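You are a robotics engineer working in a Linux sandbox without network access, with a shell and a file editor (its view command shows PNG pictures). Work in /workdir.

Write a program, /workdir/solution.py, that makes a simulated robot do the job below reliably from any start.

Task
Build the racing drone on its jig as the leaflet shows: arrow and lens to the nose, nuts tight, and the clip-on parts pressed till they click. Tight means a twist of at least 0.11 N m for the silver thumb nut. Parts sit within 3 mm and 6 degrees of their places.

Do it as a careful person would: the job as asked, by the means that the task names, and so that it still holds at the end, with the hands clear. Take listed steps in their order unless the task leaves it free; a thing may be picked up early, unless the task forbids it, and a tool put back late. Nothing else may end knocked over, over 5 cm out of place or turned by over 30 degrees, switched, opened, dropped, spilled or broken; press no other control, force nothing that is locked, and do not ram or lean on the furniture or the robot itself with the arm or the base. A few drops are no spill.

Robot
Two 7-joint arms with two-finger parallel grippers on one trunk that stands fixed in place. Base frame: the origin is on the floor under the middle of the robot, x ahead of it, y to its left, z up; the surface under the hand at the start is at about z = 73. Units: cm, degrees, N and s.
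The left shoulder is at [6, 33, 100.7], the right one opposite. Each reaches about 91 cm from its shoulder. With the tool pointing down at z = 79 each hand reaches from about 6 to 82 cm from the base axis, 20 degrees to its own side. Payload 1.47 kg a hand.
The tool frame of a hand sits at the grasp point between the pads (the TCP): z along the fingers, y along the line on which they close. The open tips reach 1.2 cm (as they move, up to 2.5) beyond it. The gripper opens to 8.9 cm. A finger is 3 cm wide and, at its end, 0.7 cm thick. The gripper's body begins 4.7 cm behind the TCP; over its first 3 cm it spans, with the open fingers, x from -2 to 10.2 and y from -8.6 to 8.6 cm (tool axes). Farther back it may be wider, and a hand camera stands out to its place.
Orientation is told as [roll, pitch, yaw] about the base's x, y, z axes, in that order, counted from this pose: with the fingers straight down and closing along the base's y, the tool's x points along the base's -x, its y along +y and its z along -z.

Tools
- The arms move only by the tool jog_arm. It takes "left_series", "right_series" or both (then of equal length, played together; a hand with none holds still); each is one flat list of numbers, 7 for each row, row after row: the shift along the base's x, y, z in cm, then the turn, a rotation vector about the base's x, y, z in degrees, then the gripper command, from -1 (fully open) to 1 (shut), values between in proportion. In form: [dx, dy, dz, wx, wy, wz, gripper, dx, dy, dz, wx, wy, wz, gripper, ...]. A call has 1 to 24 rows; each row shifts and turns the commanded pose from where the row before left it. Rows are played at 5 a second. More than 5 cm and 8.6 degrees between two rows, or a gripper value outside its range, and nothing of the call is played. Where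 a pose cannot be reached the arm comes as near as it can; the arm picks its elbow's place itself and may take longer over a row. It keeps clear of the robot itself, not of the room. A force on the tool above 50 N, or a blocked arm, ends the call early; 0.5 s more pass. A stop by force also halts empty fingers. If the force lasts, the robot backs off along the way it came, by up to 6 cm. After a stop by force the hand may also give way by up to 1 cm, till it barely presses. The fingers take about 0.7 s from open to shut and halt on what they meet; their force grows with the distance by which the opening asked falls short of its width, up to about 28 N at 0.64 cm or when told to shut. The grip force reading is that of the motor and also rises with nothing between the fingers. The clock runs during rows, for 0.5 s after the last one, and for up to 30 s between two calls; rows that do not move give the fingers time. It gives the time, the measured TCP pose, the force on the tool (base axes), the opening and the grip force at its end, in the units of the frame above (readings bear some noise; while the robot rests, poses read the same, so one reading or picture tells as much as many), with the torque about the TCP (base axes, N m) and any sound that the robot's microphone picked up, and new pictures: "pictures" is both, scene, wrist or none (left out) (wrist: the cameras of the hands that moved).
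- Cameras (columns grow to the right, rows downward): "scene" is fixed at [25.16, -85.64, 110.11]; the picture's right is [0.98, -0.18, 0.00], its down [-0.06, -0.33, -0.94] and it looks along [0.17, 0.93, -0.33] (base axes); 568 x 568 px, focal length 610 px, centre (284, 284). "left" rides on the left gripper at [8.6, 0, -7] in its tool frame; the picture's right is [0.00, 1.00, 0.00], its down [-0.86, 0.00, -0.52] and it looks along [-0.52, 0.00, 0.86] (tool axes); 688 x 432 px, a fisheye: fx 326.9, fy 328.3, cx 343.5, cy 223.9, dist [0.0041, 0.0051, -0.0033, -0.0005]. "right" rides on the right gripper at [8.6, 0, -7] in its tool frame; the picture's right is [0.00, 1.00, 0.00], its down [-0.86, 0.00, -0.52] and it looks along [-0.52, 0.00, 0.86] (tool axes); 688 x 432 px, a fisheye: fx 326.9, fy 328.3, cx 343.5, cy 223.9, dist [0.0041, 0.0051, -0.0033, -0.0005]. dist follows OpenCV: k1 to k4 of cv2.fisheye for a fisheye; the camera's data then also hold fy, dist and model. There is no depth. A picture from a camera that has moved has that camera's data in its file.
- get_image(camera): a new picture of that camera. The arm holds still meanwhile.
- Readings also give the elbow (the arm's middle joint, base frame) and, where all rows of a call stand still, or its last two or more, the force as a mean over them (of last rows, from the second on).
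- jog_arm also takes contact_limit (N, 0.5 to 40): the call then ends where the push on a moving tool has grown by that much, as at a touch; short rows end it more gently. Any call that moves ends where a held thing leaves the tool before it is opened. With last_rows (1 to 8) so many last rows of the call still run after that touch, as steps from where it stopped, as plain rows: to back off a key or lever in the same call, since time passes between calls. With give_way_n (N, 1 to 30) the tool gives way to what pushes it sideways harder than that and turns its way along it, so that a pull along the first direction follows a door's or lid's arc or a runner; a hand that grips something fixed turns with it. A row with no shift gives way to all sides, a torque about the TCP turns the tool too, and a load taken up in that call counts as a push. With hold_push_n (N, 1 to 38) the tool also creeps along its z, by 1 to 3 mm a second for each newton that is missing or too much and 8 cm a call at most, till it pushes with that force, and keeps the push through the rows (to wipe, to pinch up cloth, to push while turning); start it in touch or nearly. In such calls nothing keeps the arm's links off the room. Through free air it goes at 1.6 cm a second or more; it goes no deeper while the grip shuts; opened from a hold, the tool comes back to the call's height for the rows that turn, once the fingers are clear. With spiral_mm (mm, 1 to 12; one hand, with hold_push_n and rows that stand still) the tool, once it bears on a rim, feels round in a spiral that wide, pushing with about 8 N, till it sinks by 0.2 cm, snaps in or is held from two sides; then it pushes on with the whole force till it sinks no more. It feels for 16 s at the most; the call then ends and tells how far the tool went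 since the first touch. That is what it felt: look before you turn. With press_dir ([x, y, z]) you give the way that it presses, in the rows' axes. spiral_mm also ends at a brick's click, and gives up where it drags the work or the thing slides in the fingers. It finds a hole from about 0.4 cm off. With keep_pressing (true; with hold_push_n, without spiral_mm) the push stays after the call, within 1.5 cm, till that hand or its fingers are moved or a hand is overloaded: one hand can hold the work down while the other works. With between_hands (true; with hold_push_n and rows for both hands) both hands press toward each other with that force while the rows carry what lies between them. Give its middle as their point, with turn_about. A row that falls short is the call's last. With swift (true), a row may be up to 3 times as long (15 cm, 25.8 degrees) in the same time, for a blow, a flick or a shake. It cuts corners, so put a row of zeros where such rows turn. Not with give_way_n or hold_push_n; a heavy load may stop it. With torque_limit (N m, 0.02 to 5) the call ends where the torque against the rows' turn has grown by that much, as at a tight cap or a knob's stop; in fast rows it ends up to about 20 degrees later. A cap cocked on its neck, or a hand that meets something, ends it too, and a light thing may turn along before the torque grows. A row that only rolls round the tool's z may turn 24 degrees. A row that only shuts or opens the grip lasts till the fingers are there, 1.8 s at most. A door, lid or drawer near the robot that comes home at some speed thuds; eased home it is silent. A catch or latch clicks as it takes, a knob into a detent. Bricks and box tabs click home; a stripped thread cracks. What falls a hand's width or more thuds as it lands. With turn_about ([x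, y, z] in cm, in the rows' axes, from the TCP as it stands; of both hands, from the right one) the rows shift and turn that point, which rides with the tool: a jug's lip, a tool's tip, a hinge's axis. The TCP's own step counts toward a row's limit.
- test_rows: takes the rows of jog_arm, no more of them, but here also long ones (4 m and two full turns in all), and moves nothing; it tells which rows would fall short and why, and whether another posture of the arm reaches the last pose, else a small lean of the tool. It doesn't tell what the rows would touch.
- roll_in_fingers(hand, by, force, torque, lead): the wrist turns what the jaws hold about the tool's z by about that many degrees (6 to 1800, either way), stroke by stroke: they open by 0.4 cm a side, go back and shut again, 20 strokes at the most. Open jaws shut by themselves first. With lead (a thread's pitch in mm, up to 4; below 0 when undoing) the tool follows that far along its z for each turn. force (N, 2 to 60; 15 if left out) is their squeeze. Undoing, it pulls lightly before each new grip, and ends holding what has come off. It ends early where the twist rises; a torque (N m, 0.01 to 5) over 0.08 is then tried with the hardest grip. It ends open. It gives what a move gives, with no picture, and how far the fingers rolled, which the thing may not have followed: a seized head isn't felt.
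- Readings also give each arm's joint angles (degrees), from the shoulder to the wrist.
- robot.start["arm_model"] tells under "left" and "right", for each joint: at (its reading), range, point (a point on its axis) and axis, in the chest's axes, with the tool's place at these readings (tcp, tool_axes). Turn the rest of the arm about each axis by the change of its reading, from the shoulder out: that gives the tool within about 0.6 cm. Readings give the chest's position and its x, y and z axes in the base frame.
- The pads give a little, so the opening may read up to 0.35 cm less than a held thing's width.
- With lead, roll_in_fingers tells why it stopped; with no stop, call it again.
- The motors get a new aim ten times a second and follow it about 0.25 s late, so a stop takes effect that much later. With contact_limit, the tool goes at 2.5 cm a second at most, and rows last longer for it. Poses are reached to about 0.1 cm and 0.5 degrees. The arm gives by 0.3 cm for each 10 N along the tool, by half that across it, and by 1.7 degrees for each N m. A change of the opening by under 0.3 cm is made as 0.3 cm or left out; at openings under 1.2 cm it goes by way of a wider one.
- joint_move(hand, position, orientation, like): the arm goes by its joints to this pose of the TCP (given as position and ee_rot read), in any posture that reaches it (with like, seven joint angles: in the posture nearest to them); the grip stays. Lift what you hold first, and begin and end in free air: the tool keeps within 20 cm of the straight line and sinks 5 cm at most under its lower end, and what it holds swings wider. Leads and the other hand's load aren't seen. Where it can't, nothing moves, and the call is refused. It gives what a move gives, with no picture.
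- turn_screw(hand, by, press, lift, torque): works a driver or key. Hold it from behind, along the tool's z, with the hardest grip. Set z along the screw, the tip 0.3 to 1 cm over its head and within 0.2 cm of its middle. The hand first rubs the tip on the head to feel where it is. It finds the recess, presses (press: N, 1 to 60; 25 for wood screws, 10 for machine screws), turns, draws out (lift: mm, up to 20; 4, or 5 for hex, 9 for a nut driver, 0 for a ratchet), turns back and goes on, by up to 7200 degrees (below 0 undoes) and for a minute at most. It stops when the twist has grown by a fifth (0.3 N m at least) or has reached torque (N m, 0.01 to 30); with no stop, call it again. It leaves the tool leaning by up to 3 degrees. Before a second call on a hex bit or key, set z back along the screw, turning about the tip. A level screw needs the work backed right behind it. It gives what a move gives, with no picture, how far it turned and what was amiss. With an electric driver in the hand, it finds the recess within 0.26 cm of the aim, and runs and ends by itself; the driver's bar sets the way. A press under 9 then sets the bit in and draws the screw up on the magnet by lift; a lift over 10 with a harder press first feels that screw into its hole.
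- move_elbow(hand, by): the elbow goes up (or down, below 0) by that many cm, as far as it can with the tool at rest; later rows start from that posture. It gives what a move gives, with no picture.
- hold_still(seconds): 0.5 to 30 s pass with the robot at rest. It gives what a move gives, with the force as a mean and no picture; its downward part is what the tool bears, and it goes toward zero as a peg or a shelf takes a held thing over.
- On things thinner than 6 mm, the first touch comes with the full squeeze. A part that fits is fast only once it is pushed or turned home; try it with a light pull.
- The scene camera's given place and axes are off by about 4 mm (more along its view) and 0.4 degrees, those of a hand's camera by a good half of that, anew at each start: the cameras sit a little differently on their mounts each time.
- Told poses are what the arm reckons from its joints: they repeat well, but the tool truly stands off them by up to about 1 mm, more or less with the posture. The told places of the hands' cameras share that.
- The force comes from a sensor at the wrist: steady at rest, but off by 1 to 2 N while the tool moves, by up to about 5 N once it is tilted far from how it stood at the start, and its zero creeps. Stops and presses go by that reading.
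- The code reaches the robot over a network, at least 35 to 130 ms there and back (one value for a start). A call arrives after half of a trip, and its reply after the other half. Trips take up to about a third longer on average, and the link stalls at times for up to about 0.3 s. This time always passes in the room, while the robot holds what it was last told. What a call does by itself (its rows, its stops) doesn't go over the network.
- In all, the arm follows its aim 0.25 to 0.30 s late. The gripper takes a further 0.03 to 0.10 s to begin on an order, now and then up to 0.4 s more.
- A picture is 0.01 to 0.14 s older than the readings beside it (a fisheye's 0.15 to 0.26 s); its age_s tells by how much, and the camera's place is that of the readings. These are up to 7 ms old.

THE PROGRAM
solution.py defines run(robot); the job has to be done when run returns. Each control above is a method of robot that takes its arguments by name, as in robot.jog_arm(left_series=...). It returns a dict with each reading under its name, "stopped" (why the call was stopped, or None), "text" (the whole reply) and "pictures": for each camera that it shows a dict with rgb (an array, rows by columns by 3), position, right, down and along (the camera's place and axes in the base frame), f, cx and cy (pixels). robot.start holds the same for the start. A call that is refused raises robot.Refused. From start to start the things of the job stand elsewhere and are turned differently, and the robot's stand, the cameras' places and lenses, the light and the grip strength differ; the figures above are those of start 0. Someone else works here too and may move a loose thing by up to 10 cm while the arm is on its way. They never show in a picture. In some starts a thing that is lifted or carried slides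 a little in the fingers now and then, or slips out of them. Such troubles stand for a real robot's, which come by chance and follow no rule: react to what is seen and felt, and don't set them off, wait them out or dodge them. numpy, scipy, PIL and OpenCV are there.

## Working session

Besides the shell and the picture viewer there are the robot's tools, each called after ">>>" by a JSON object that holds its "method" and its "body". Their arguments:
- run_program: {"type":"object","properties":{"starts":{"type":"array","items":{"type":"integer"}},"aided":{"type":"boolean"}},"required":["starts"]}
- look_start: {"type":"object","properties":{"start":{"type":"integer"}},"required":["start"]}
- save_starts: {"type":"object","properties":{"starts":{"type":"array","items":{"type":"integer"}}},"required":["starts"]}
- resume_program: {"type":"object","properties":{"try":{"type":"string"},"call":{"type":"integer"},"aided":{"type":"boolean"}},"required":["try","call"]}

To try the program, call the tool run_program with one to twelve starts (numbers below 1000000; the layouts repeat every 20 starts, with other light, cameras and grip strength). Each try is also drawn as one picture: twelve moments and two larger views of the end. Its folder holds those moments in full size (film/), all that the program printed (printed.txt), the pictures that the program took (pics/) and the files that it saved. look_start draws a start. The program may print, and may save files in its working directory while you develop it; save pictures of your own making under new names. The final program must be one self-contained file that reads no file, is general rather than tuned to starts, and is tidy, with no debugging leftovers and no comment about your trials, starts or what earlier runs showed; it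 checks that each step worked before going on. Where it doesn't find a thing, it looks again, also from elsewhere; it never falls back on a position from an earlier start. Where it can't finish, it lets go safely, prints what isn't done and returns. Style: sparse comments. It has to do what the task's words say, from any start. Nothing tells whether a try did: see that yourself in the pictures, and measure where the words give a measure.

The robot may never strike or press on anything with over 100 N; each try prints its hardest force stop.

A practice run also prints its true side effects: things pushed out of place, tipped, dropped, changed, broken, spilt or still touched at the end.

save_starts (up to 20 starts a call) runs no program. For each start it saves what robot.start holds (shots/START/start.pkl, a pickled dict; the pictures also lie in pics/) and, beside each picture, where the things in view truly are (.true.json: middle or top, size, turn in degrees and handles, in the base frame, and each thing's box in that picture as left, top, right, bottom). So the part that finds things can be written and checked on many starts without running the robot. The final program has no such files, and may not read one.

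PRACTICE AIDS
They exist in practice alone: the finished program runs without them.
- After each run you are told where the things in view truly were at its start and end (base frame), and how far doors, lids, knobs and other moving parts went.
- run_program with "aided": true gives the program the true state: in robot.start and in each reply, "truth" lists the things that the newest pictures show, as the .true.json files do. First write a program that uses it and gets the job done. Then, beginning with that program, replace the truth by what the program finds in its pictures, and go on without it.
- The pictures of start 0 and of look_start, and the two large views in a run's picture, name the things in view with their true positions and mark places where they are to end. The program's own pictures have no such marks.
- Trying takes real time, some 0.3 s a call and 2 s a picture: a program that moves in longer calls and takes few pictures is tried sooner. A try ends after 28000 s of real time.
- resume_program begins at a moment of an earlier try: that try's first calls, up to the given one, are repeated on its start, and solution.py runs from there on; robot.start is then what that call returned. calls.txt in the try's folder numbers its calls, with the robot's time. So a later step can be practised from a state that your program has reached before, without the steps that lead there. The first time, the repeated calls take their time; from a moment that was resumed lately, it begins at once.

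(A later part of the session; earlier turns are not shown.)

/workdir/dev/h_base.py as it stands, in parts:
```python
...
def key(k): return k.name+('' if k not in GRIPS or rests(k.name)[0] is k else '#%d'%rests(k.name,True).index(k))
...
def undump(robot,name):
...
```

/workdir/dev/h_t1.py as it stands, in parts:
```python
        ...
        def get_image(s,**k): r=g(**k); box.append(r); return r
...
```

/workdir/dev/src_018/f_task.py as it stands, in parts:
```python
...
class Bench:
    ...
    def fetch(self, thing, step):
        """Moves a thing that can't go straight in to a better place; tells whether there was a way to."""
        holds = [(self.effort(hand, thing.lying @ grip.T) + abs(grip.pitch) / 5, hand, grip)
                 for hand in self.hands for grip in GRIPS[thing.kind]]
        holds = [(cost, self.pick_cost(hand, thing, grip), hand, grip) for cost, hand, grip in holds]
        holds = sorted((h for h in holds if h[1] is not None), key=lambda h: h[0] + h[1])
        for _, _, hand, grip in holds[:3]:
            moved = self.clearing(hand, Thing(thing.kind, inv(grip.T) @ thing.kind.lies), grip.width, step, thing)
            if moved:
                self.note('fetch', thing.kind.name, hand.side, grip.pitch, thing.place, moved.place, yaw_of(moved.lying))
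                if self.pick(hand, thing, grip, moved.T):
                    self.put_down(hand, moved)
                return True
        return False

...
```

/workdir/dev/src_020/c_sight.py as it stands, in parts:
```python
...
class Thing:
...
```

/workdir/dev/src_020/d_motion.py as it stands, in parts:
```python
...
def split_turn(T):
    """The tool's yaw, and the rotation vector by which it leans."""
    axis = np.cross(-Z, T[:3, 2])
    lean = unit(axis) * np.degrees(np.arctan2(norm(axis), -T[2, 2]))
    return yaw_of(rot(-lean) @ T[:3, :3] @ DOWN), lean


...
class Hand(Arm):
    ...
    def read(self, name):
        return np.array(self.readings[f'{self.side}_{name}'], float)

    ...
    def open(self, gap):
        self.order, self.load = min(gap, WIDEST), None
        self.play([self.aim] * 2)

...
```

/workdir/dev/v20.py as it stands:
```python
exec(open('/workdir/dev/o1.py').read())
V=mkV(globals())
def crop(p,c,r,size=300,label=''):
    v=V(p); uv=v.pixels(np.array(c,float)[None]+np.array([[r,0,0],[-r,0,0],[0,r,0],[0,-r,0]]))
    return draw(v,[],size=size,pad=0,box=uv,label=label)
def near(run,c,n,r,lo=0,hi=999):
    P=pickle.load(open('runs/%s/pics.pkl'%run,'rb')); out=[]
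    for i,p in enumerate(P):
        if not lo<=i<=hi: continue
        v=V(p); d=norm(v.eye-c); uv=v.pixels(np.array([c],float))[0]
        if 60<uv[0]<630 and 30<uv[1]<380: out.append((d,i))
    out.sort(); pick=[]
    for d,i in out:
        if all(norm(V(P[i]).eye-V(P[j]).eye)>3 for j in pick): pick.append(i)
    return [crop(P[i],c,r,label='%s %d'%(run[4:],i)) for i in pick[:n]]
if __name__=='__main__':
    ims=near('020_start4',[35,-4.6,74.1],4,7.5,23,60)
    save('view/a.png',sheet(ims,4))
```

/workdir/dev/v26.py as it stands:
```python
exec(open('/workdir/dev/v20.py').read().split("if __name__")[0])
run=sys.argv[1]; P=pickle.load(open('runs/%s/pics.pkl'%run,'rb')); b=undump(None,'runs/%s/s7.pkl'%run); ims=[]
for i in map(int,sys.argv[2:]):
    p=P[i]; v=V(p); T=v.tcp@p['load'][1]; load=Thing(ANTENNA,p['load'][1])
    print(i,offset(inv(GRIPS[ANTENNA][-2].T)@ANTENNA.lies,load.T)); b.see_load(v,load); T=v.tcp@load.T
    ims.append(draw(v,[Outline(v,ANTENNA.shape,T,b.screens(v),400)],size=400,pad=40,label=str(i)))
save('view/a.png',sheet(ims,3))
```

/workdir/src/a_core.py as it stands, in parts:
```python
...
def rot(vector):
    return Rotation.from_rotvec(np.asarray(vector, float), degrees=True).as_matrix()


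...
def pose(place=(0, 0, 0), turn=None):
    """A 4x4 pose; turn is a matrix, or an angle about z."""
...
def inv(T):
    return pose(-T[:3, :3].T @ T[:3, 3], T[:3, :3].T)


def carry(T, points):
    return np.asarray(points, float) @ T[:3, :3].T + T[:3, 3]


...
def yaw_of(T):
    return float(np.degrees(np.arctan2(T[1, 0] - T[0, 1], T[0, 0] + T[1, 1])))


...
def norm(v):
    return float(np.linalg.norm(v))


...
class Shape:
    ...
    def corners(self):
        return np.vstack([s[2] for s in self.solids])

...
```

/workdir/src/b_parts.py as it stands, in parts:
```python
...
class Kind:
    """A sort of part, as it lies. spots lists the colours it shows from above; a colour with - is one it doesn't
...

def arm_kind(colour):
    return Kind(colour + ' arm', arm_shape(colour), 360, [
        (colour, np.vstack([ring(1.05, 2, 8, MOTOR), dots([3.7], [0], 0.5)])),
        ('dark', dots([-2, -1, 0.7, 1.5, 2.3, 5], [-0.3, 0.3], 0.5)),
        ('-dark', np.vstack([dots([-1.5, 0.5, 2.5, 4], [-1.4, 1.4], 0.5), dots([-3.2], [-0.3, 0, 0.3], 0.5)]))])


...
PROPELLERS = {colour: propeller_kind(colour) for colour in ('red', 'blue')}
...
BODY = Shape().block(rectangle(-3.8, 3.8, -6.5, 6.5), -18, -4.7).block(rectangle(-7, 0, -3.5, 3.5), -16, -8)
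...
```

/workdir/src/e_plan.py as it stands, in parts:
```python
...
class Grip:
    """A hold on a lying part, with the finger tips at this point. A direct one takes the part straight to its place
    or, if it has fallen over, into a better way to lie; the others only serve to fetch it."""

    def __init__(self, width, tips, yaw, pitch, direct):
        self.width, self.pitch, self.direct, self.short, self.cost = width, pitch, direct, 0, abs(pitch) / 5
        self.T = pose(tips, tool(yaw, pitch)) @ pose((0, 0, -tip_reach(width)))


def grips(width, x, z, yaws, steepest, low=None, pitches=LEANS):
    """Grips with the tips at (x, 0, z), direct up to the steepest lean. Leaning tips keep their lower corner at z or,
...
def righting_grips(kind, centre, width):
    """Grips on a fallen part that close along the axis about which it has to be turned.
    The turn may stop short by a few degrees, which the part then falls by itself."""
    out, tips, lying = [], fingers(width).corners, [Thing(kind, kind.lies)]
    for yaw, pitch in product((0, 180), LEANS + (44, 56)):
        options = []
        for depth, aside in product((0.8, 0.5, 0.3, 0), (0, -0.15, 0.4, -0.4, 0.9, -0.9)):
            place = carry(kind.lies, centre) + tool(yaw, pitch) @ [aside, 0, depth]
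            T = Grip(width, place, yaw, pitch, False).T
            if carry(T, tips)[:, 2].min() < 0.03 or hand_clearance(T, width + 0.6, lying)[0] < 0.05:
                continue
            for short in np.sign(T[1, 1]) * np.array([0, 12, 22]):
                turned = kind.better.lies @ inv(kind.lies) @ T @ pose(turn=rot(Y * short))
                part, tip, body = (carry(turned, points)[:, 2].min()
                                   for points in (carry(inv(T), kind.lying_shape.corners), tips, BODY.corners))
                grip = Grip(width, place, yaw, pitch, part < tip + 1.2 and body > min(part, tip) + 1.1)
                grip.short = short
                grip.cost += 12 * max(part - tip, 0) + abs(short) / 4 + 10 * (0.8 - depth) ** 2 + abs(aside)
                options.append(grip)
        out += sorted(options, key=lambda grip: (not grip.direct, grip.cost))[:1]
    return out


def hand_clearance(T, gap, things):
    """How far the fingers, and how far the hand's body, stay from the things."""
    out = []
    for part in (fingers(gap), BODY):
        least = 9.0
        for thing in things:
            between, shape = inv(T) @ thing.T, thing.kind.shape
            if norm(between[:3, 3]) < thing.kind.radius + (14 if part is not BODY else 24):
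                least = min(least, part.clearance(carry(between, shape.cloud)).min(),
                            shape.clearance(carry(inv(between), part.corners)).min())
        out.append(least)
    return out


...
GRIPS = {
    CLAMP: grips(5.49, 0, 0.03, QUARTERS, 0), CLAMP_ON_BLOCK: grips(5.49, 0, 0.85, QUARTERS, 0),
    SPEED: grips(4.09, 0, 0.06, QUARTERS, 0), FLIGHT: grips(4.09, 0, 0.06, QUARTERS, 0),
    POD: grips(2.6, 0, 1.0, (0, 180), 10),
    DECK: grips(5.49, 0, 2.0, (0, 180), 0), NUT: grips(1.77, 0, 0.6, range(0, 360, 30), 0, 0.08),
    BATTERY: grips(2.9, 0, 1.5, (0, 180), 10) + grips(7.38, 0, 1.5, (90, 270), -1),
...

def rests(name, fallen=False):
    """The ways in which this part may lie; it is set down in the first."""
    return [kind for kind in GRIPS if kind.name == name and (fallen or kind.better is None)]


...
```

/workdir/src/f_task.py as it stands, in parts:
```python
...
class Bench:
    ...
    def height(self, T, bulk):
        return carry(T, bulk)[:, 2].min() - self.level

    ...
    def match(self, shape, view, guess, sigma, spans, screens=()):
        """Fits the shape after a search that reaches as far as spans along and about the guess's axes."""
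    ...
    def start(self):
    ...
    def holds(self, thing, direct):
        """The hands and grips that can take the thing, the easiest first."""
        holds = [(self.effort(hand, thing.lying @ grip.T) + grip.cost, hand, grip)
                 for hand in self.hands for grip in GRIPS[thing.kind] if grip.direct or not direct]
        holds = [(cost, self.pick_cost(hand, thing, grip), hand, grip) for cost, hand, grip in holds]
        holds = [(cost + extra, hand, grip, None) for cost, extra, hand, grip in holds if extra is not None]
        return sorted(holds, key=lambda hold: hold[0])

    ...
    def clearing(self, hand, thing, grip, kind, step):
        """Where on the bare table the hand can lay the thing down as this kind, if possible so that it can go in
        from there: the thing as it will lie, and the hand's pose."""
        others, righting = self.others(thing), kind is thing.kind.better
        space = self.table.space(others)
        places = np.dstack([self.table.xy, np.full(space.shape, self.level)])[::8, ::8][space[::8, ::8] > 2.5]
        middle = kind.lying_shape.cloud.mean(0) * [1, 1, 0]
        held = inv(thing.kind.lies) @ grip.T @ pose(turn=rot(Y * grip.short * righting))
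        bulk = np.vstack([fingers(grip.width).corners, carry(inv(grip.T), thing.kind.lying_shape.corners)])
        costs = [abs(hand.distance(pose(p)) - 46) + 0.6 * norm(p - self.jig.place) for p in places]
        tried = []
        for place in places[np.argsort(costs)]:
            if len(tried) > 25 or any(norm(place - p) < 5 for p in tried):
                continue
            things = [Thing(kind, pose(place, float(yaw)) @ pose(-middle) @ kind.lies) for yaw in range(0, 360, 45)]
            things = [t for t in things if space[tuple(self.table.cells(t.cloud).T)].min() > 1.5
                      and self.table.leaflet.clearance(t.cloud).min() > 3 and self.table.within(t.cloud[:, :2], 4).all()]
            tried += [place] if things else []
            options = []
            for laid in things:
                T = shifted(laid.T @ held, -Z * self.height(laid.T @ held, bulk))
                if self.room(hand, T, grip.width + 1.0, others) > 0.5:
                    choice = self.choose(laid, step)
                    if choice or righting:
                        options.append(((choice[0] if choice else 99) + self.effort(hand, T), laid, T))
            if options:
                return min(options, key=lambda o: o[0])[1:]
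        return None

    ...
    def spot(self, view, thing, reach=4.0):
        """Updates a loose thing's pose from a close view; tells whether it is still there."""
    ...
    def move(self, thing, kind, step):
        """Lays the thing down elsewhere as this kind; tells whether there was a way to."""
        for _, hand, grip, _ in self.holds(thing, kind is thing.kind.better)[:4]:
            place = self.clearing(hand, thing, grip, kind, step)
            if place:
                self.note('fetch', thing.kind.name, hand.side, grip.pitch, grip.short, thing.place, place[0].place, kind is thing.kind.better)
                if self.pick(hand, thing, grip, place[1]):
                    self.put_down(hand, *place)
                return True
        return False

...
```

```bash
cd /workdir && sed -n 433,522p runs/023_start59/log.txt | cut -c1-210
```

```text
# step antenna left 50
266 right jog_arm {'right_series': 2} -> [ 46.72 -10.49  88.86] [   0.1   31.8 -135. ] F[-0.3 -0.2 -0.3] M[ 0.04 -0.05 -0.01] gap 8.89 
267 right joint_move {} -> [ 21.92 -60.03 109.09] [  -0.1    0.  -180. ] F[ 0.3 -0.2 -0.2] M[ 0.03  0.04 -0.01] gap 8.89 
268 left joint_move {} -> [ 44.15 -13.02  88.98] [   0.2   49.9 -134.7] F[-2.1  3.  -3.4] M[-0.01 -0.44 -0.36] gap 8.89 
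269 pic 80
# spot antenna score 1.02 sup 0.83 [ 46.14 -11.05  73.04] -133.9
270 left jog_arm {'left_series': 5} -> [ 44.2  -13.08  80.03] [  -0.2   50.1 -133.9] F[-2.2  3.2 -3. ] M[-0.05 -0.43 -0.4 ] gap 2.49 
271 left jog_arm {'left_series': 14, 'contact_limit': 3} -> [ 44.21 -13.05  75.8 ] [  -0.2   50.1 -133.9] F[-2.6  2.3 -2.1] M[ 0.   -0.46 -0.37] gap 2.49 stopped in row 13 (left hand): TOUCH
# touch -0.04 [-0.02 -0.01  0.04  0.22  0.1  -0.01]
272 left jog_arm {'left_series': 2} -> [ 44.21 -13.07  75.89] [  -0.2   50.1 -133.9] F[-2.5  2.5 -2.7] M[-0.02 -0.44 -0.37] gap 2.49 
273 left jog_arm {'left_series': 2} -> [ 44.22 -13.07  75.89] [  -0.2   50.1 -133.9] F[-2.4  2.6 -2.6] M[-0.02 -0.43 -0.38] gap 1.52 
# grip gap 1.52 [-0.03  0.01  0.01  0.17 -0.1   0.13]
274 pic 81
# load sup 0.88/149 [ 0.09  0.04  0.01 -0.2   0.04  1.22] sup 0.87/149 [ 0.1   0.03 -0.   -0.36 -0.1   1.1 ]
275 left jog_arm {'left_series': 24} -> [53.03 -0.87 88.55] [-20.2 -35.1 115.2] F[-2.1  1.  -1.8] M[ 0.02 -0.23 -0.18] gap 1.52 
276 left jog_arm {'left_series': 7} -> [54.34  0.99 87.8 ] [ -1.5 -39.9  91.3] F[-2.6  0.8 -1.4] M[ 0.03 -0.27 -0.22] gap 1.52 
277 pic 82
# load sup 0.88/148 [-0.01 -0.01  0.01 -0.05  0.02 -0.49] sup 0.89/149 [-0.08 -0.01  0.07 -0.09  1.16 -0.51]
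# jig sup 0.76/434 [-0.02 -0.    0.03  0.03  0.02  0.08]
278 left jog_arm {'left_series': 4} -> [54.29  1.05 81.65] [ -1.3 -40.   90.3] F[-1.9  1.2 -1.6] M[ 0.   -0.2  -0.15] gap 1.47 
279 left jog_arm {'left_series': 3} -> [54.41  1.01 81.66] [ -1.3 -40.   90.3] F[-2.3  1.  -1.5] M[ 0.02 -0.24 -0.19] gap 1.47 
# aligned [-0.03 -0.03  1.   -0.09 -0.07 -0.12]
280 left jog_arm {'left_series': 10, 'contact_limit': 5} -> [54.39  1.   81.16] [ -1.3 -40.   90.3] F[-2.3  1.  -1. ] M[ 0.02 -0.22 -0.18] gap 1.47 stopped in row 7 (left hand): TOUCH
# lowered [-0.04 -0.01  0.5  -0.09 -0.07 -0.12] [-2.3  1.  -1. ]
281 left jog_arm {'left_series': 2} -> [54.38  1.02 81.73] [ -1.3 -40.   90.3] F[-1.9  1.1 -1.5] M[ 0.   -0.2  -0.15] gap 1.47 
282 left jog_arm {'left_series': 4} -> [54.34  0.97 87.83] [ -1.3 -40.   90.3] F[-2.1  1.4 -2.1] M[ 0.03 -0.21 -0.17] gap 1.47 
283 pic 83
# load sup 0.60/145 [ 0.01 -0.03 -0.   -0.02  0.07  0.58] sup 0.59/145 [ 0.11 -0.02 -0.09 -0.03 -0.47  0.52]
# jig sup 0.76/435 [ 0.04 -0.   -0.01 -0.01  0.03  0.06]
284 left jog_arm {'left_series': 5} -> [53.9   1.14 81.62] [ -1.5 -40.   79.4] F[-2.4  1.5 -2.3] M[ 0.03 -0.29 -0.22] gap 1.47 
285 left jog_arm {'left_series': 3} -> [53.9   1.15 81.62] [ -1.5 -40.   79.4] F[-2.4  1.5 -2.3] M[ 0.02 -0.3  -0.22] gap 1.47 
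286 left jog_arm {'left_series': 3} -> [53.92  1.22 81.58] [ -1.5 -40.   79.4] F[-2.4  1.5 -2. ] M[ 0.   -0.28 -0.22] gap 1.47 
# aligned [ 0.12 -0.01  0.97  0.08  0.02  0.07]
287 left jog_arm {'left_series': 10, 'contact_limit': 5} -> [53.93  1.23 81.16] [ -1.5 -40.1  79.4] F[-2.   1.8 -1.7] M[ 0.06 -0.25 -0.18] gap 1.47 stopped in row 7 (left hand): TOUCH
# lowered [ 0.14 -0.02  0.55  0.07 -0.08  0.07] [-2.   1.8 -1.7]
288 left jog_arm {'left_series': 2} -> [53.93  1.22 81.66] [ -1.4 -40.   79.4] F[-2.1  1.5 -1.7] M[-0.02 -0.25 -0.2 ] gap 1.47 
289 left jog_arm {'left_series': 4} -> [53.89  1.11 87.76] [ -1.5 -40.   79.4] F[-1.9  1.6 -1.6] M[-0.04 -0.23 -0.17] gap 1.47 
290 pic 84
# load sup 0.92/145 [-0.01  0.01  0.01  0.12 -0.15 -0.87] sup 0.91/146 [ 0.02  0.01  0.02  0.13 -1.34 -0.93]
# jig sup 0.79/423 [-0.01  0.01  0.07  0.03  0.02  0.06]
291 left jog_arm {'left_series': 4} -> [53.96  0.92 81.64] [ -1.  -39.8  78.6] F[-1.7  1.5 -2. ] M[-0.01 -0.22 -0.16] gap 1.47 
# aligned [-0.16 -0.02  0.93 -0.2   0.1   0.17]
292 left jog_arm {'left_series': 10, 'contact_limit': 5} -> [53.94  0.88 81.17] [ -1.  -39.9  78.6] F[-1.9  1.1 -1.1] M[ 0.02 -0.2  -0.16] gap 1.47 stopped in row 8 (left hand): TOUCH
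# lowered [-0.19 -0.    0.46 -0.22  0.    0.17] [-1.9  1.1 -1.1]
293 left jog_arm {'left_series': 2} -> [53.93  0.9  81.8 ] [ -1.  -39.9  78.6] F[-1.9  1.9 -2.2] M[-0.04 -0.24 -0.19] gap 1.47 
294 left jog_arm {'left_series': 4} -> [53.95  1.1  87.88] [ -1.  -39.9  78.6] F[-1.7  1.4 -1.9] M[ 0.   -0.21 -0.15] gap 1.47 
295 pic 85
# load sup 0.90/145 [ 0.    0.    0.    0.05 -0.1  -0.14] sup 0.87/146 [ 0.09  0.   -0.03  0.01 -2.   -0.24]
# jig sup 0.79/424 [-0.01 -0.    0.03 -0.02  0.02  0.1 ]
296 left jog_arm {'left_series': 4} -> [53.84  1.08 81.74] [ -0.5 -39.9  78.3] F[-2.2  1.3 -1.8] M[-0.01 -0.26 -0.2 ] gap 1.47 
# aligned [ 0.01  0.13  1.07  0.01 -0.1   0.06]
297 left jog_arm {'left_series': 11, 'contact_limit': 5} -> [53.82  1.07 81.17] [ -0.4 -40.   78.2] F[-2.   1.2 -1. ] M[-0.01 -0.22 -0.17] gap 1.47 stopped in row 8 (left hand): TOUCH
# lowered [ 0.01  0.16  0.5   0.06 -0.21  0.02] [-2.   1.2 -1. ]
298 left jog_arm {'left_series': 2} -> [53.8   1.12 81.75] [ -0.5 -39.9  78.2] F[-2.   1.2 -2. ] M[ 0.04 -0.25 -0.18] gap 1.47 
299 left jog_arm {'left_series': 4} -> [53.93  1.07 87.78] [ -0.5 -39.9  78.2] F[-2.   1.5 -1.7] M[-0.03 -0.23 -0.18] gap 1.47 
300 pic 86
# load sup 0.88/145 [-0. -0. -0. -0.  0. -0.] sup 0.87/146 [ 0.03 -0.    0.02 -0.1  -1.25 -0.14]
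# jig sup 0.81/427 [-0.02  0.04  0.01  0.03  0.    0.04]
301 left jog_arm {'left_series': 4} -> [54.13  1.04 81.58] [ -0.5 -39.9  78.2] F[-2.1  1.7 -1.9] M[-0.03 -0.25 -0.2 ] gap 1.47 
# aligned [ 0.01 -0.15  0.94 -0.01 -0.15  0.05]
302 left jog_arm {'left_series': 10, 'contact_limit': 5} -> [54.13  1.   81.16] [ -0.5 -40.   78.2] F[-2.2  1.7 -1.1] M[-0.01 -0.29 -0.22] gap 1.47 stopped in row 7 (left hand): TOUCH
# lowered [-0.02 -0.16  0.52 -0.03 -0.25  0.05] [-2.2  1.7 -1.1]
303 left jog_arm {'left_series': 2} -> [54.11  1.02 81.7 ] [ -0.5 -39.9  78.2] F[-2.   1.2 -1.4] M[-0.02 -0.23 -0.18] gap 1.43 
304 left jog_arm {'left_series': 4} -> [53.95  1.08 87.79] [ -0.7 -39.7  78.3] F[-1.6  1.2 -1.9] M[ 0.03 -0.19 -0.14] gap 1.43 
305 pic 87
# load sup 0.90/144 [ 0.   -0.    0.   -0.   -0.07 -0.07] sup 0.89/144 [ 0.02 -0.   -0.03  0.02 -0.25 -0.05]
# jig sup 0.79/427 [-0.01  0.03  0.02  0.01  0.    0.08]
306 left jog_arm {'left_series': 4} -> [53.94  1.36 81.61] [ -0.6 -39.7  78.3] F[-2.1  1.1 -1.5] M[ 0.   -0.24 -0.18] gap 1.43 
307 left jog_arm {'left_series': 3} -> [54.07  1.31 81.63] [ -0.6 -39.7  78.3] F[-2.2  1.7 -1.8] M[-0.04 -0.25 -0.2 ] gap 1.43 
# aligned [ 0.26 -0.11  0.97 -0.11  0.02  0.13]
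308 left jog_arm {'left_series': 10, 'contact_limit': 5} -> [54.12  1.29 81.15] [ -0.7 -39.7  78.3] F[-1.9  1.7 -1.1] M[-0.02 -0.24 -0.17] gap 1.43 stopped in row 8 (left hand): TOUCH
# lowered [ 0.23 -0.17  0.49 -0.18  0.04  0.06] [-1.9  1.7 -1.1]
309 left jog_arm {'left_series': 2} -> [54.07  1.31 81.74] [ -0.6 -39.7  78.3] F[-1.7  1.3 -1.3] M[-0.04 -0.19 -0.15] gap 1.43 
310 left jog_arm {'left_series': 4} -> [53.99  0.99 87.79] [ -0.7 -39.7  78.3] F[-1.9  1.4 -1.6] M[-0.02 -0.21 -0.16] gap 1.43 
311 pic 88
# load sup 0.88/143 [-0.   -0.   -0.   -0.01  0.02 -0.05] sup 0.88/143 [-0.   -0.    0.01 -0.02  0.06 -0.08]
# jig sup 0.79/426 [-0.01  0.05 -0.    0.02 -0.01  0.08]
312 left jog_arm {'left_series': 4} -> [53.9   0.8  81.64] [ -0.4 -39.7  77.7] F[-2.1  1.3 -1.6] M[-0.01 -0.24 -0.18] gap 1.43 
# aligned [-0.24  0.05  1.    0.01  0.   -0.16]
313 left jog_arm {'left_series': 10, 'contact_limit': 5} -> [53.93  0.77 81.17] [ -0.5 -39.7  77.7] F[-2.5  1.7 -0.7] M[-0.06 -0.3  -0.24] gap 1.43 stopped in row 7 (left hand): TOUCH
# lowered [-0.27  0.01  0.53 -0.06  0.02 -0.22] [-2.5  1.7 -0.7]
314 left jog_arm {'left_series': 2} -> [53.91  0.77 81.7 ] [ -0.4 -39.7  77.7] F[-1.8  1.3 -1.7] M[-0.01 -0.21 -0.16] gap 1.43 
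315 left jog_arm {'left_series': 4} -> [54.01  1.   87.8 ] [ -0.5 -39.7  77.7] F[-2.2  1.5 -2. ] M[-0.01 -0.26 -0.21] gap 1.43 
# TROUBLE the antenna won't go on
316 left jog_arm {'left_series': 24} -> [ 45.06 -11.99  85.85] [ -16.    46.5 -153.1] F[-2.1  2.7 -3.4] M[ 0.01 -0.43 -0.34] gap 1.43 
317 left jog_arm {'left_series': 7} -> [ 44.15 -13.11  80.02] [  -0.2   50.1 -134.2] F[-2.7  2.4 -2.8] M[ 0.   -0.45 -0.38] gap 1.43 
318 left jog_arm {'left_series': 16, 'contact_limit': 4} -> [ 44.2  -13.15  76.05] [  -0.2   50.2 -134.2] F[-2.1  2.8 -2.1] M[ 0.03 -0.43 -0.34] gap 1.43 stopped in row 15 (left hand): TOUCH
319 left jog_arm {'left_series': 2} -> [ 44.17 -13.15  76.03] [  -0.2   50.2 -134.2] F[-2.   2.8 -2.9] M[-0.02 -0.41 -0.35] gap 2.05 
320 left jog_arm {'left_series': 5} -> [ 44.18 -13.07  86.37] [  -0.2   50.1 -134.2] F[-2.   2.9 -3. ] M[-0.02 -0.42 -0.36] gap 2.05 
321 left jog_arm {'left_series': 2} -> [ 44.18 -13.16  86.32] [  -0.2   50.2 -134.2] F[-2.   2.7 -2.8] M[-0.03 -0.4  -0.35] gap 8.89 
```

```bash
cd /workdir && python dev/v26.py 023_start59 82 83 84 85 87 88 2>&1 | tail -12
```

```text
82 [-0.11  0.11 -0.06  1.15 -0.06 -0.45]
83 [-0.09  0.1  -0.06  0.89 -0.03  0.47]
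84 [-0.1   0.07 -0.06  1.2  -0.09 11.66]
85 [-0.07  0.04 -0.06  0.52 -0.17 12.23]
87 [-0.06  0.03 -0.07  0.37 -0.26 12.18]
88 [-0.06  0.02 -0.06  0.32 -0.33 12.26]
```

View /workdir/view/a.png

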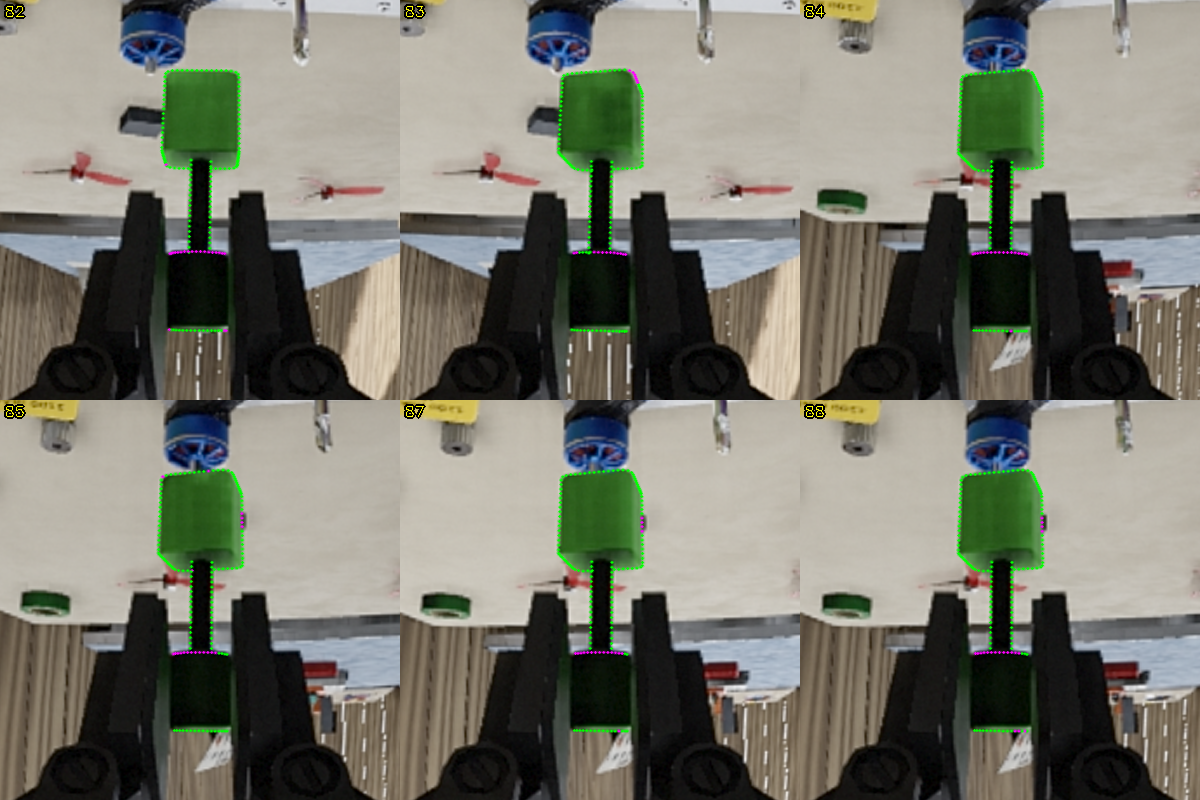

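```bash
cd /workdir && cp solution.py dev/sol_023.py && cat > solution.py <<'EOF'
import pickle
def run(robot):
    r = robot.get_image(camera='left')
    tr = r.get('truth')
    tr = tr.get('things', []) if isinstance(tr, dict) else tr
    for x in tr:
        if any(w in str(x.get('name')) for w in ('antenna', 'frame', 'jig', 'socket')): print(x)
    print([x.get('name') for x in tr])
    print(robot.start['left_position'], robot.start['left_ee_rot'], robot.start['left_finger_gap'])
EOF
sed -n 285,292p runs/023_start59/calls.txt | cut -c1-150
```

```text
285 479.7 s jog_arm
286 481.7 s jog_arm
287 481.8 s get_image
288 483.4 s jog_arm
289 484.6 s jog_arm
290 486.6 s jog_arm
291 487.6 s jog_arm
292 489.1 s jog_arm
```

>>> {"method": "resume_program", "body": {"try": "023_start59", "call": 297, "aided": true}}

```text
start 59: the program ran to its end; ended at 495 s after 1 calls; force stops 0; side effects: quad antenna is still touched; picture: runs/024_start59/film.png
truly, at the start (base frame, cm): red motor arm middle [29.4, 31.5, 74.5], turned -84.0 degrees; blue motor arm middle [33.3, -15.6, 74.5], turned -97.0 degrees; red motor arm middle [47.1, 28.3, 74.5], turned 116.0 degrees; blue motor arm middle [44.5, -24.0, 74.5], turned -93.0 degrees; gold clamp plate middle [58.9, 28.1, 74.3], turned -112.0 degrees; green speed board middle [37.4, 27.4, 73.4], turned 161.0 degrees; purple flight board middle [53.4, 18.4, 73.4], turned 1.0 degrees; drone top deck middle [56.0, -23.1, 74.7], turned 158.0 degrees; orange camera pod middle [31.9, 19.9, 74.3], turned -124.0 degrees; green antenna mount middle [44.3, 14.1, 74.0], turned 163.0 degrees; silver thumb nut middle [64.5, 13.1, 73.6], turned 31.0 degrees; silver thumb nut middle [31.4, 11.7, 73.6],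 turned -170.0 degrees; silver thumb nut middle [67.8, -6.0, 73.6], turned -5.0 degrees; silver thumb nut middle [63.5, -19.1, 73.6], turned 98.0 degrees; yellow clip-in battery middle [63.5, 5.2, 74.6], turned 61.0 degrees; red quick-release propeller middle [40.4, 48.2, 73.8], turned -79.0 degrees
truly, at the end (base frame, cm): red motor arm middle [53.5, -2.0, 76.2], turned -45.0 degrees; blue motor arm middle [43.5, -1.9, 76.2], turned -135.0 degrees; red motor arm middle [43.6, 8.0, 76.2], turned 136.0 degrees; blue motor arm middle [53.6, 8.0, 76.2], turned 45.0 degrees; gold clamp plate middle [48.6, 2.9, 75.4], turned -180.0 degrees; green speed board middle [48.6, 3.0, 76.0], turned 90.0 degrees; purple flight board middle [48.5, 3.0, 76.8], turned -90.0 degrees; drone top deck middle [56.0, -23.1, 74.7], turned 158.0 degrees; orange camera pod middle [31.9, 19.9, 74.3], turned -124.0 degrees; green antenna mount middle [54.3, 3.2, 78.2], turned -89.0 degrees; silver thumb nut middle [64.5, 13.1, 73.6], turned 31.0 degrees; silver thumb nut middle [31.4, 11.7, 73.6], turned -170.0 degrees; silver thumb nut middle [67.8, -6.0, 73.6], turned -5.0 degrees; silver thumb nut middle [63.5, -19.1, 73.6], turned 98.0 degrees; yellow clip-in battery middle [63.5, 5.2, 74.6], turned 61.0 degrees; red quick-release propeller middle [40.4, 48.2, 73.8], turned -79.0 degrees
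{'name': 'green antenna mount', 'centre': [54.3, 3.2, 78.2], 'size': [1.8, 1.8, 6.0], 'yaw': -89.0, 'tilt': 1, 'foot_top_z': [75.2, 81.2]}
['red motor arm', 'blue motor arm', 'red motor arm', 'blue motor arm', 'gold clamp plate', 'green speed board', 'purple flight board', 'drone top deck', 'orange camera pod', 'green antenna mount', 'silver thumb nut', 'silver thumb nut', 'silver thumb nut', 'silver thumb nut', 'yellow clip-in battery', 'red quick-release propeller']
[53.93, 1.22, 81.14] [-1.5, -40.1, 79.4] 1.47
```

```bash
cd /workdir && cp dev/sol_023.py solution.py && cat > dev/drops.py <<'EOF'
import re,glob,sys
for f in sorted(glob.glob('runs/*/log.txt')):
    if f[5:8]<(sys.argv[1] if len(sys.argv)>1 else '0'): continue
    L=open(f).read().split('\n')
    if any('UPSET' in l for l in L): continue
    for i,l in enumerate(L):
        if l.startswith('# TROUBLE') and 'slipped' in l:
            name=l[14:].split(' slipped')[0]
            k=i-1
            while not re.match(r'\d+ (left|right)',L[k]): k-=1
            g=max(j for j in range(i) if L[j].startswith('# grip'))
            pos=re.findall(r'-> \[([^\]]*)\]',L[k])[0].split()
            p0=re.findall(r'-> \[([^\]]*)\]',L[g-1])[0].split()
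            n=sum(bool(re.match(r'\d+ (left|right)',x)) for x in L[g:i])
            row=re.findall(r'stopped in row (\d+)',L[k])
            nxt=[x for x in L[i:i+400] if x.startswith('# spot '+name)][:1]
            print(f[5:16],name[:12],'call+%d'%n,'row',row,'dz %.1f dxy %.1f'%(float(pos[2])-float(p0[2]),((float(pos[0])-float(p0[0]))**2+(float(pos[1])-float(p0[1]))**2)**.5),nxt and nxt[0][7:].split('[')[0][-28:])
EOF
python dev/drops.py
```

```text
018_start12 blue arm call+1 row ['4'] dz 9.4 dxy 0.2 lue arm score 0.82 sup 0.92 
019_start8/ red arm call+1 row ['6'] dz 9.6 dxy 3.6 red arm score 1.02 sup 0.68 
019_start9/ red arm call+1 row ['4'] dz 9.4 dxy 0.1 red arm score 1.02 sup 0.73 
019_start9/ nut call+1 row ['5'] dz 9.5 dxy 0.4 nut score 1.01 sup 0.87 
023_start56 red arm call+1 row ['4'] dz 9.4 dxy 0.1 red arm score 1.01 sup 0.77 
023_start56 nut call+1 row ['7'] dz 9.5 dxy 9.0 nut score 1.01 sup 0.80 
023_start56 red propelle call+1 row ['9'] dz 9.5 dxy 14.7 opeller score 1.01 sup 0.48 
023_start57 antenna call+1 row ['6'] dz 10.2 dxy 2.6 antenna score 1.01 sup 0.85 
```

```bash
cd /workdir && cp -r src dev/src_023 && python - <<'EOF'
import re
def sub(f,a,b,n=1):
    s=open(f).read(); assert s.count(a)>=1,(f,a); open(f,'w').write(s.replace(a,b) if n==0 else s.replace(a,b,n))
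sub('src/b_parts.py','''def arm_kind(colour):''','''def upturned_kind(better):
    top = better.shape.corners[:, 2].max()
    spots = [(colour, np.c_[points[:, :2] * [1, -1], np.rint(2 * (top - points[:, 2])) / 2]) for colour, points in better.spots]
    return Kind(better.name, better.shape, better.period, spots, pose((0, 0, top), rot(X * 180)), better)


def arm_kind(colour):''')
sub('src/e_plan.py','''    or, if it has fallen over, into a better way to lie; the others only serve to fetch it."""
''','''    or, if it has fallen over, into a better way to lie; the others only serve to fetch it.
    release is the hand's pose where it lets go of a fallen part, in the frame of the part as it will then lie."""
''')
sub('src/e_plan.py','''        self.width, self.pitch, self.direct, self.short, self.cost = width, pitch, direct, 0, abs(pitch) / 5
''','''        self.width, self.pitch, self.direct, self.release, self.cost = width, pitch, direct, None, abs(pitch) / 5
''')
sub('src/e_plan.py','''                turned = kind.better.lies @ inv(kind.lies) @ T @ pose(turn=rot(Y * short))
                part, tip, body = (carry(turned, points)[:, 2].min()
''','''                release = inv(kind.lies) @ T @ pose(turn=rot(Y * short))
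                part, tip, body = (carry(kind.better.lies @ release, points)[:, 2].min()
''')
sub('src/e_plan.py','''                grip.short = short
''','''                grip.release = release
''')
sub('src/e_plan.py','''def hand_clearance(''','''def blade_grips(kind, sweep):
    """Grips on a blade of an upturned propeller. The hand can't turn it right over, but leans it on the tips of the
    other two blades, so that it falls on its foot."""
    out = []
    leaning = pose((-3.2, 0, 0), rot(-Y * 64)) @ pose((3.2, 0, 0))
    for angle, (x, yaw, pitch) in product((0.0, 120.0, 240.0), ((-1.3, 0, 56), (0, 0, 0), (0, 180, 0))):
        grip, = grips(1.56, x, 0.1, [yaw], 56 if pitch else -1, pitches=[pitch])
        T = pose((5, 0, 0), sweep) @ grip.T
        grip.T, grip.release = pose(turn=angle) @ T, leaning @ inv(kind.lies) @ T
        out.append(grip)
    return out


def hand_clearance(''')
sub('src/e_plan.py','''

def rests(name''','''for _colour, _sweep in (('red', -8.5), ('blue', 8.5)):
    _kind = upturned_kind(PROPELLERS[_colour])
    GRIPS[_kind] = blade_grips(_kind, _sweep)


def rests(name''')
sub('src/f_task.py','''        held = inv(thing.kind.lies) @ grip.T @ pose(turn=rot(Y * grip.short * righting))
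''','''        held = grip.release if righting else inv(thing.kind.lies) @ grip.T
''')
sub('src/f_task.py',"grip.pitch, grip.short, thing.place","grip.pitch, thing.place")
EOF
sed -i 's/^for _colour, _sweep/for _colour, _sweep/' src/e_plan.py; sed -n 100,128p src/e_plan.py; cat dev/o1.py dev/v20.py; grep -n "red propeller" runs/023_start56/log.txt | cut -c1-160 | tail -30; ls runs/023_start56/*.pkl
```

```text
         *((POD, [side], (0.5, 0, 1.4), 2.95, 'orange') for side in (Y, -Y)),
         *((POD, sides, (0, 0, 1.3), 2.6, 'orange') for sides in ([X - Z], [-X, Z])),
         (DECK, [Y], (0, 0, 2.93), 8.3, 'dark'), (DECK, [X], (-POST, 0, 2.93), 6.78, 'dark'),
         (BATTERY, [X], (0, 0, 1.5), 2.9, 'yellow')]
for _kind, _sides, _centre, _width, _colour in FALLS:
    for _side in _sides:
        _kind = fallen_kind(_kind, _side, _centre, _colour)
        GRIPS[_kind] = righting_grips(_kind, _centre, _width)
        if _kind.better in ARMS.values():
            _bar = carry(_kind.lies, (3.7, 0, 0.36)) * [1, 1, 0.3]
            GRIPS[_kind] += [Grip(0.72, _bar, yaw, 0, False) for yaw in (90, 270)]
for _colour, _sweep in (('red', -8.5), ('blue', 8.5)):
    _kind = upturned_kind(PROPELLERS[_colour])
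    GRIPS[_kind] = blade_grips(_kind, _sweep)


def rests(name, fallen=False):
    """The ways in which this part may lie; it is set down in the first."""
    return [kind for kind in GRIPS if kind.name == name and (fallen or kind.better is None)]


class Step:
    """One part's place, told in the frame of the jig or of the part that an earlier step, the host, put in.
    Above that place the part meets posts, pins or a rim at the entries, and a clip or thread at stop."""

    def __init__(self, kind, place, yaw, entries, stop=0.0, clips=False, host=None):
        self.kind, self.stop, self.clips, self.host = kind, stop, clips, host
        self.part, self.regrips, self.roomy = None, 0, {}
        self.entries = [z - place[2] for z in entries]
import sys,os; sys.path.insert(0,'/workdir/dev')
from dv import *
loadsrc(globals())
os.chdir('/tmp'); exec(open('/workdir/dev/h_base.py').read()); os.chdir('/workdir')
exec(open('/workdir/dev/o1.py').read())
V=mkV(globals())
def crop(p,c,r,size=300,label=''):
    v=V(p); uv=v.pixels(np.array(c,float)[None]+np.array([[r,0,0],[-r,0,0],[0,r,0],[0,-r,0]]))
    return draw(v,[],size=size,pad=0,box=uv,label=label)
def near(run,c,n,r,lo=0,hi=999):
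    P=pickle.load(open('runs/%s/pics.pkl'%run,'rb')); out=[]
    for i,p in enumerate(P):
        if not lo<=i<=hi: continue
        v=V(p); d=norm(v.eye-c); uv=v.pixels(np.array([c],float))[0]
        if 60<uv[0]<630 and 30<uv[1]<380: out.append((d,i))
    out.sort(); pick=[]
    for d,i in out:
        if all(norm(V(P[i]).eye-V(P[j]).eye)>3 for j in pick): pick.append(i)
    return [crop(P[i],c,r,label='%s %d'%(run[4:],i)) for i in pick[:n]]
if __name__=='__main__':
    ims=near('020_start4',[35,-4.6,74.1],4,7.5,23,60)
    save('view/a.png',sheet(ims,4))
26:  refine red propeller 0.97 sup 0.81 [31.82 50.94 73.  ] 66.8
28:  refine red propeller 0.97 sup 0.84 [53.95 52.06 73.  ] 48.7
225:  refine red propeller 0.98 sup 0.79 [31.81 50.9  72.97] 66.7
226:  refine red propeller 0.97 sup 0.83 [53.94 52.1  72.97] 48.5
638:  refine red propeller 0.98 sup 0.77 [31.81 50.94 72.97] 66.6
639:  refine red propeller 0.97 sup 0.81 [54.1  52.11 72.97] 48.5
751:# step red propeller left 0
756:# spot red propeller score 1.01 sup 0.80 [31.89 50.95 72.97] 66.6
765:# TROUBLE the red propeller slipped out of the fingers
787:  refine red propeller 0.99 sup 0.50 [31.54 48.44 72.97] 9.7
788:  refine red propeller 0.97 sup 0.76 [54.01 52.08 72.97] 48.5
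791:# step red propeller left 0
795:# spot red propeller score 1.01 sup 0.48 [31.37 48.13 72.97] 9.6 red propeller:0.48/1.01
820:  refine red propeller 0.99 sup 0.48 [31.55 48.29 72.97] 10.9
821:  refine red propeller 0.97 sup 0.74 [53.95 52.07 72.97] 48.5
824:# step red propeller left 0
828:# spot red propeller score 1.01 sup 0.47 [31.31 48.22 72.97] 10.7 red propeller:0.47/1.01
853:  refine red propeller 0.99 sup 0.49 [31.59 48.32 72.97] 10.4
854:  refine red propeller 0.97 sup 0.75 [53.99 52.11 72.97] 48.5
857:# step red propeller left 0
861:# spot red propeller score 1.01 sup 0.47 [31.5  48.54 72.97] 11.0 red propeller:0.47/1.01
886:  refine red propeller 0.99 sup 0.50 [31.62 48.38 72.97] 10.5
887:  refine red propeller 0.97 sup 0.80 [53.96 52.06 72.97] 48.6
890:# step red propeller left 0
894:# spot red propeller score 1.00 sup 0.51 [31.77 48.06 72.97] 10.6 red propeller:0.51/1.00
919:  refine red propeller 0.99 sup 0.57 [31.62 48.5  72.97] 10.5
920:  refine red propeller 0.97 sup 0.76 [54.01 52.08 72.97] 48.5
923:# step red propeller left 0
927:# spot red propeller score 1.01 sup 0.45 [31.42 48.49 72.97] 10.2 red propeller:0.45/1.01
runs/023_start56/pics.pkl
runs/023_start56/s0.pkl
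runs/023_start56/s1.pkl
runs/023_start56/s10.pkl
runs/023_start56/s11.pkl
runs/023_start56/s12.pkl
runs/023_start56/s13.pkl
runs/023_start56/s14.pkl
runs/023_start56/s15.pkl
runs/023_start56/s16.pkl
runs/023_start56/s2.pkl
runs/023_start56/s3.pkl
runs/023_start56/s4.pkl
runs/023_start56/s5.pkl
runs/023_start56/s6.pkl
runs/023_start56/s7.pkl
runs/023_start56/s8.pkl
runs/023_start56/s9.pkl
```

```bash
cd /workdir && sed -n 751,800p runs/023_start56/log.txt | grep -v refine | cut -c1-170 | grep -v "^[0-9]* \(left\|right\) joint_move" | head -40; cat > dev/v27.py <<'EOF'
exec(open('/workdir/dev/v20.py').read().split("if __name__")[0])
import time
run='023_start56'; P=pickle.load(open('runs/%s/pics.pkl'%run,'rb')); b=undump(None,'runs/%s/s16.pkl'%run)
L=open('runs/%s/log.txt'%run).read().split('\n'); b.upset|={'red propeller','blue propeller'}
Bench.note=lambda s,w,*a: print(w,key(a[0].kind),a[0].place,'%.1f'%yaw_of(a[0].lying),['%s:%.2f/%.2f'%(key(o[1].kind),o[0],o[1].score) for o in a[2][1:]]) if w=='spot' else None
for i,l in enumerate(L):
    if l.startswith('# spot') and 'propeller' in l:
        k=int(L[i-1].split()[-1]); pl=[float(x) for x in l.split('[')[1].split(']')[0].split()]
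        t=Thing(PROPELLERS[l.split()[2]],pose(pl,0.)); t0=time.time(); b.spot(V(P[k]),t)
print(time.time()-t0)
step=b.steps[16]; print(step.kind.name)
b.loose=[x for x in b.loose if norm(x.place-[31.8,50.9,73])>2]+[t]
for c,h,g,_ in b.holds(t,False): print('%.1f'%c,h.side,g.pitch,g.direct)
for c,h,g,_ in b.holds(t,True):
    t0=time.time(); r=b.clearing(h,t,g,t.kind.better,step); print(h.side,r and (r[0].place,r[1][:3,3],split_turn(r[1]),b.height(r[1],BODY.corners)),time.time()-t0)
EOF
python dev/v27.py
```

```text
# step red propeller left 0
462 right jog_arm {'right_series': 2} -> [35.44  0.01 88.2 ] [  0.2   0.  164.9] F[ 0.7 -0.7 -0.3] M[0.09 0.1  0.  ] gap 8.83 
465 pic 112
# spot red propeller score 1.01 sup 0.80 [31.89 50.95 72.97] 66.6
466 left jog_arm {'left_series': 5} -> [31.93 50.93 79.65] [  0.1   0.1 -53.5] F[ 0.   0.2 -1. ] M[-0.04  0.02 -0.01] gap 2.35 
467 left jog_arm {'left_series': 8, 'contact_limit': 3} -> [31.99 50.94 76.25] [  0.1   0.1 -53.4] F[ 0.   0.2 -1. ] M[-0.03  0.02 -0.01] gap 2.35 
468 left jog_arm {'left_series': 2} -> [31.99 50.94 76.27] [  0.1   0.1 -53.4] F[-0.1  0.2 -1. ] M[-0.03  0.01 -0.01] gap 2.35 
469 left jog_arm {'left_series': 2} -> [31.99 50.94 76.27] [  0.1   0.1 -53.4] F[-0.2  0.2 -1. ] M[-0.03  0.   -0.01] gap 1.35 
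# grip gap 1.35 [-0.04  0.09  0.   -0.04  0.14  0.01]
470 pic 113
# load sup 0.81/197 [-0.05  0.08  0.   -0.19 -0.09 -0.01] sup 0.82/197 [-0.05  0.08  0.01 -0.21 -0.11  0.01]
471 left jog_arm {'left_series': 24} -> [37.16 37.23 85.79] [  0.1   0.4 -75.3] F[ 0.2  0.  -0.9] M[-0.02  0.05 -0.01] gap 0.00 stopped in row 9 (left hand): the held thi
# TROUBLE the red propeller slipped out of the fingers
472 left jog_arm {'left_series': 2} -> [37.14 37.21 85.77] [  0.1   0.4 -75.4] F[ 0.   0.3 -0.9] M[-0.05  0.03 -0.01] gap 2.00 
473 left jog_arm {'left_series': 3} -> [37.13 37.17 85.97] [  0.1   0.4 -75.4] F[-0.1  0.3 -1. ] M[-0.05  0.   -0.01] gap 2.00 
474 left jog_arm {'left_series': 2} -> [37.18 37.2  85.99] [  0.1   0.4 -75.4] F[-0.3  0.2 -1.1] M[-0.04 -0.01 -0.01] gap 8.88 
475 left jog_arm {'left_series': 2} -> [37.13 37.21 88.23] [  0.1   0.4 -75.4] F[-0.3  0.3 -1.3] M[-0.04 -0.03 -0.02] gap 8.88 
477 pic 114
479 pic 115
481 pic 116
483 pic 117
486 pic 118
488 pic 119
490 pic 120
492 pic 121
# survey 3 of 3 8
# step red propeller left 0
495 pic 122
# spot red propeller score 1.01 sup 0.48 [31.37 48.13 72.97] 9.6 red propeller:0.48/1.01
496 left jog_arm {'left_series': 5} -> [31.43 48.12 79.74] [   0.1    0.1 -140.4] F[-0.5  0.  -1. ] M[ 0.   -0.06 -0.01] gap 2.35 
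497 left jog_arm {'left_series': 8, 'contact_limit': 3} -> [31.39 48.18 76.74] [   0.1    0.1 -140.4] F[-0.2  0.  -0.9] M[ 0.01 -0.01 -0.01] gap 2.35 stopped in row 8 (le
# TROUBLE the fingers met something
498 left jog_arm {'left_series': 2} -> [31.4  48.18 76.75] [   0.1    0.1 -140.4] F[-0.2  0.1 -0.9] M[ 0.01  0.01 -0.01] gap 2.35 
499 left jog_arm {'left_series': 5} -> [31.38 48.12 86.04] [   0.1    0.1 -140.4] F[-0.3  0.2 -1.3] M[-0.03 -0.02 -0.01] gap 2.35 
spot blue propeller [ 33.84 -30.17  72.97] 52.4 ['blue propeller:0.77/1.01', 'blue propeller#1:0.38/1.00']
spot red propeller [31.89 50.95 72.97] 66.6 ['red propeller:0.76/1.01', 'red propeller#1:0.30/1.00']
spot red propeller#1 [31.57 48.33 72.97] 7.6 ['red propeller:0.48/1.02', 'red propeller#1:0.73/1.00']
spot red propeller#1 [31.6  48.28 72.97] 7.4 ['red propeller:0.47/1.02', 'red propeller#1:0.79/1.00']
spot red propeller#1 [31.69 48.3  72.97] 7.3 ['red propeller:0.47/1.02', 'red propeller#1:0.75/1.00']
spot red propeller#1 [31.7  48.34 72.97] 7.7 ['red propeller:0.51/1.02', 'red propeller#1:0.71/1.00']
spot red propeller [31.42 48.49 72.97] 10.2 ['red propeller:0.45/1.02', 'red propeller#1:0.46/1.00']
0.3314790725708008
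red propeller
0.7 left 0 True
0.7 left 0 True
0.7 left 0 True
0.7 left 0 True
0.7 left 0 True
0.7 left 0 True
0.7 left 0 True
1.2 left 0 True
1.9 left 0 True
2.4 left 0 True
2.6 left 10 True
2.7 left 10 True
2.7 left 10 True
2.7 left 10 True
2.7 left 10 True
2.7 left 10 True
2.7 left -10 True
2.7 left -10 True
2.7 left 10 True
2.7 left -10 True
2.7 left -10 True
2.8 left -10 True
2.8 left -10 True
2.8 left -10 True
3.1 left 0 True
3.1 left 10 True
3.2 left -10 True
3.8 left -10 True
3.9 left 10 True
4.3 left -10 True
4.4 left 10 True
4.7 left -20 True
4.7 left -20 True
4.7 left -20 True
4.7 left -20 True
4.7 left -20 True
4.7 left -20 True
4.7 left 20 True
4.7 left 20 True
4.7 left -20 True
4.7 left 20 True
4.7 left 20 True
4.7 left 20 True
4.7 left 20 True
4.7 left 20 True
5.0 left -10 True
5.1 left 10 True
5.2 left -20 True
5.2 left 20 True
5.9 left 20 True
5.9 left -20 True
6.3 left 20 True
6.4 left -20 True
7.0 left -32 False
7.0 left -32 False
7.0 left -32 False
7.0 left -32 False
7.1 left 20 True
7.1 left -32 False
7.1 left -20 True
7.1 left -32 False
7.1 left 32 False
7.1 left 32 False
7.1 left -32 False
7.1 left 32 False
7.2 left 32 False
7.2 left 32 False
7.5 left -32 False
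7.6 left 32 False
8.2 left 32 False
8.3 left -32 False
8.7 left 32 False
8.8 left -32 FalseTraceback (most recent call last):
  File "/workdir/dev/v27.py", line 15, in <module>
    t0=time.time(); r=b.clearing(h,t,g,t.kind.better,step); print(h.side,r and (r[0].place,r[1][:3,3],split_turn(r[1]),b.height(r[1],BODY.corners)),time.time()-t0)
                      ~~~~~~~~~~^^^^^^^^^^^^^^^^^^^^^^^^^^
  File "/workdir/src/f_task.py", line 292, in clearing
    middle = kind.lying_shape.cloud.mean(0) * [1, 1, 0]
             ^^^^^^^^^^^^^^^^
AttributeError: 'NoneType' object has no attribute 'lying_shape'
```

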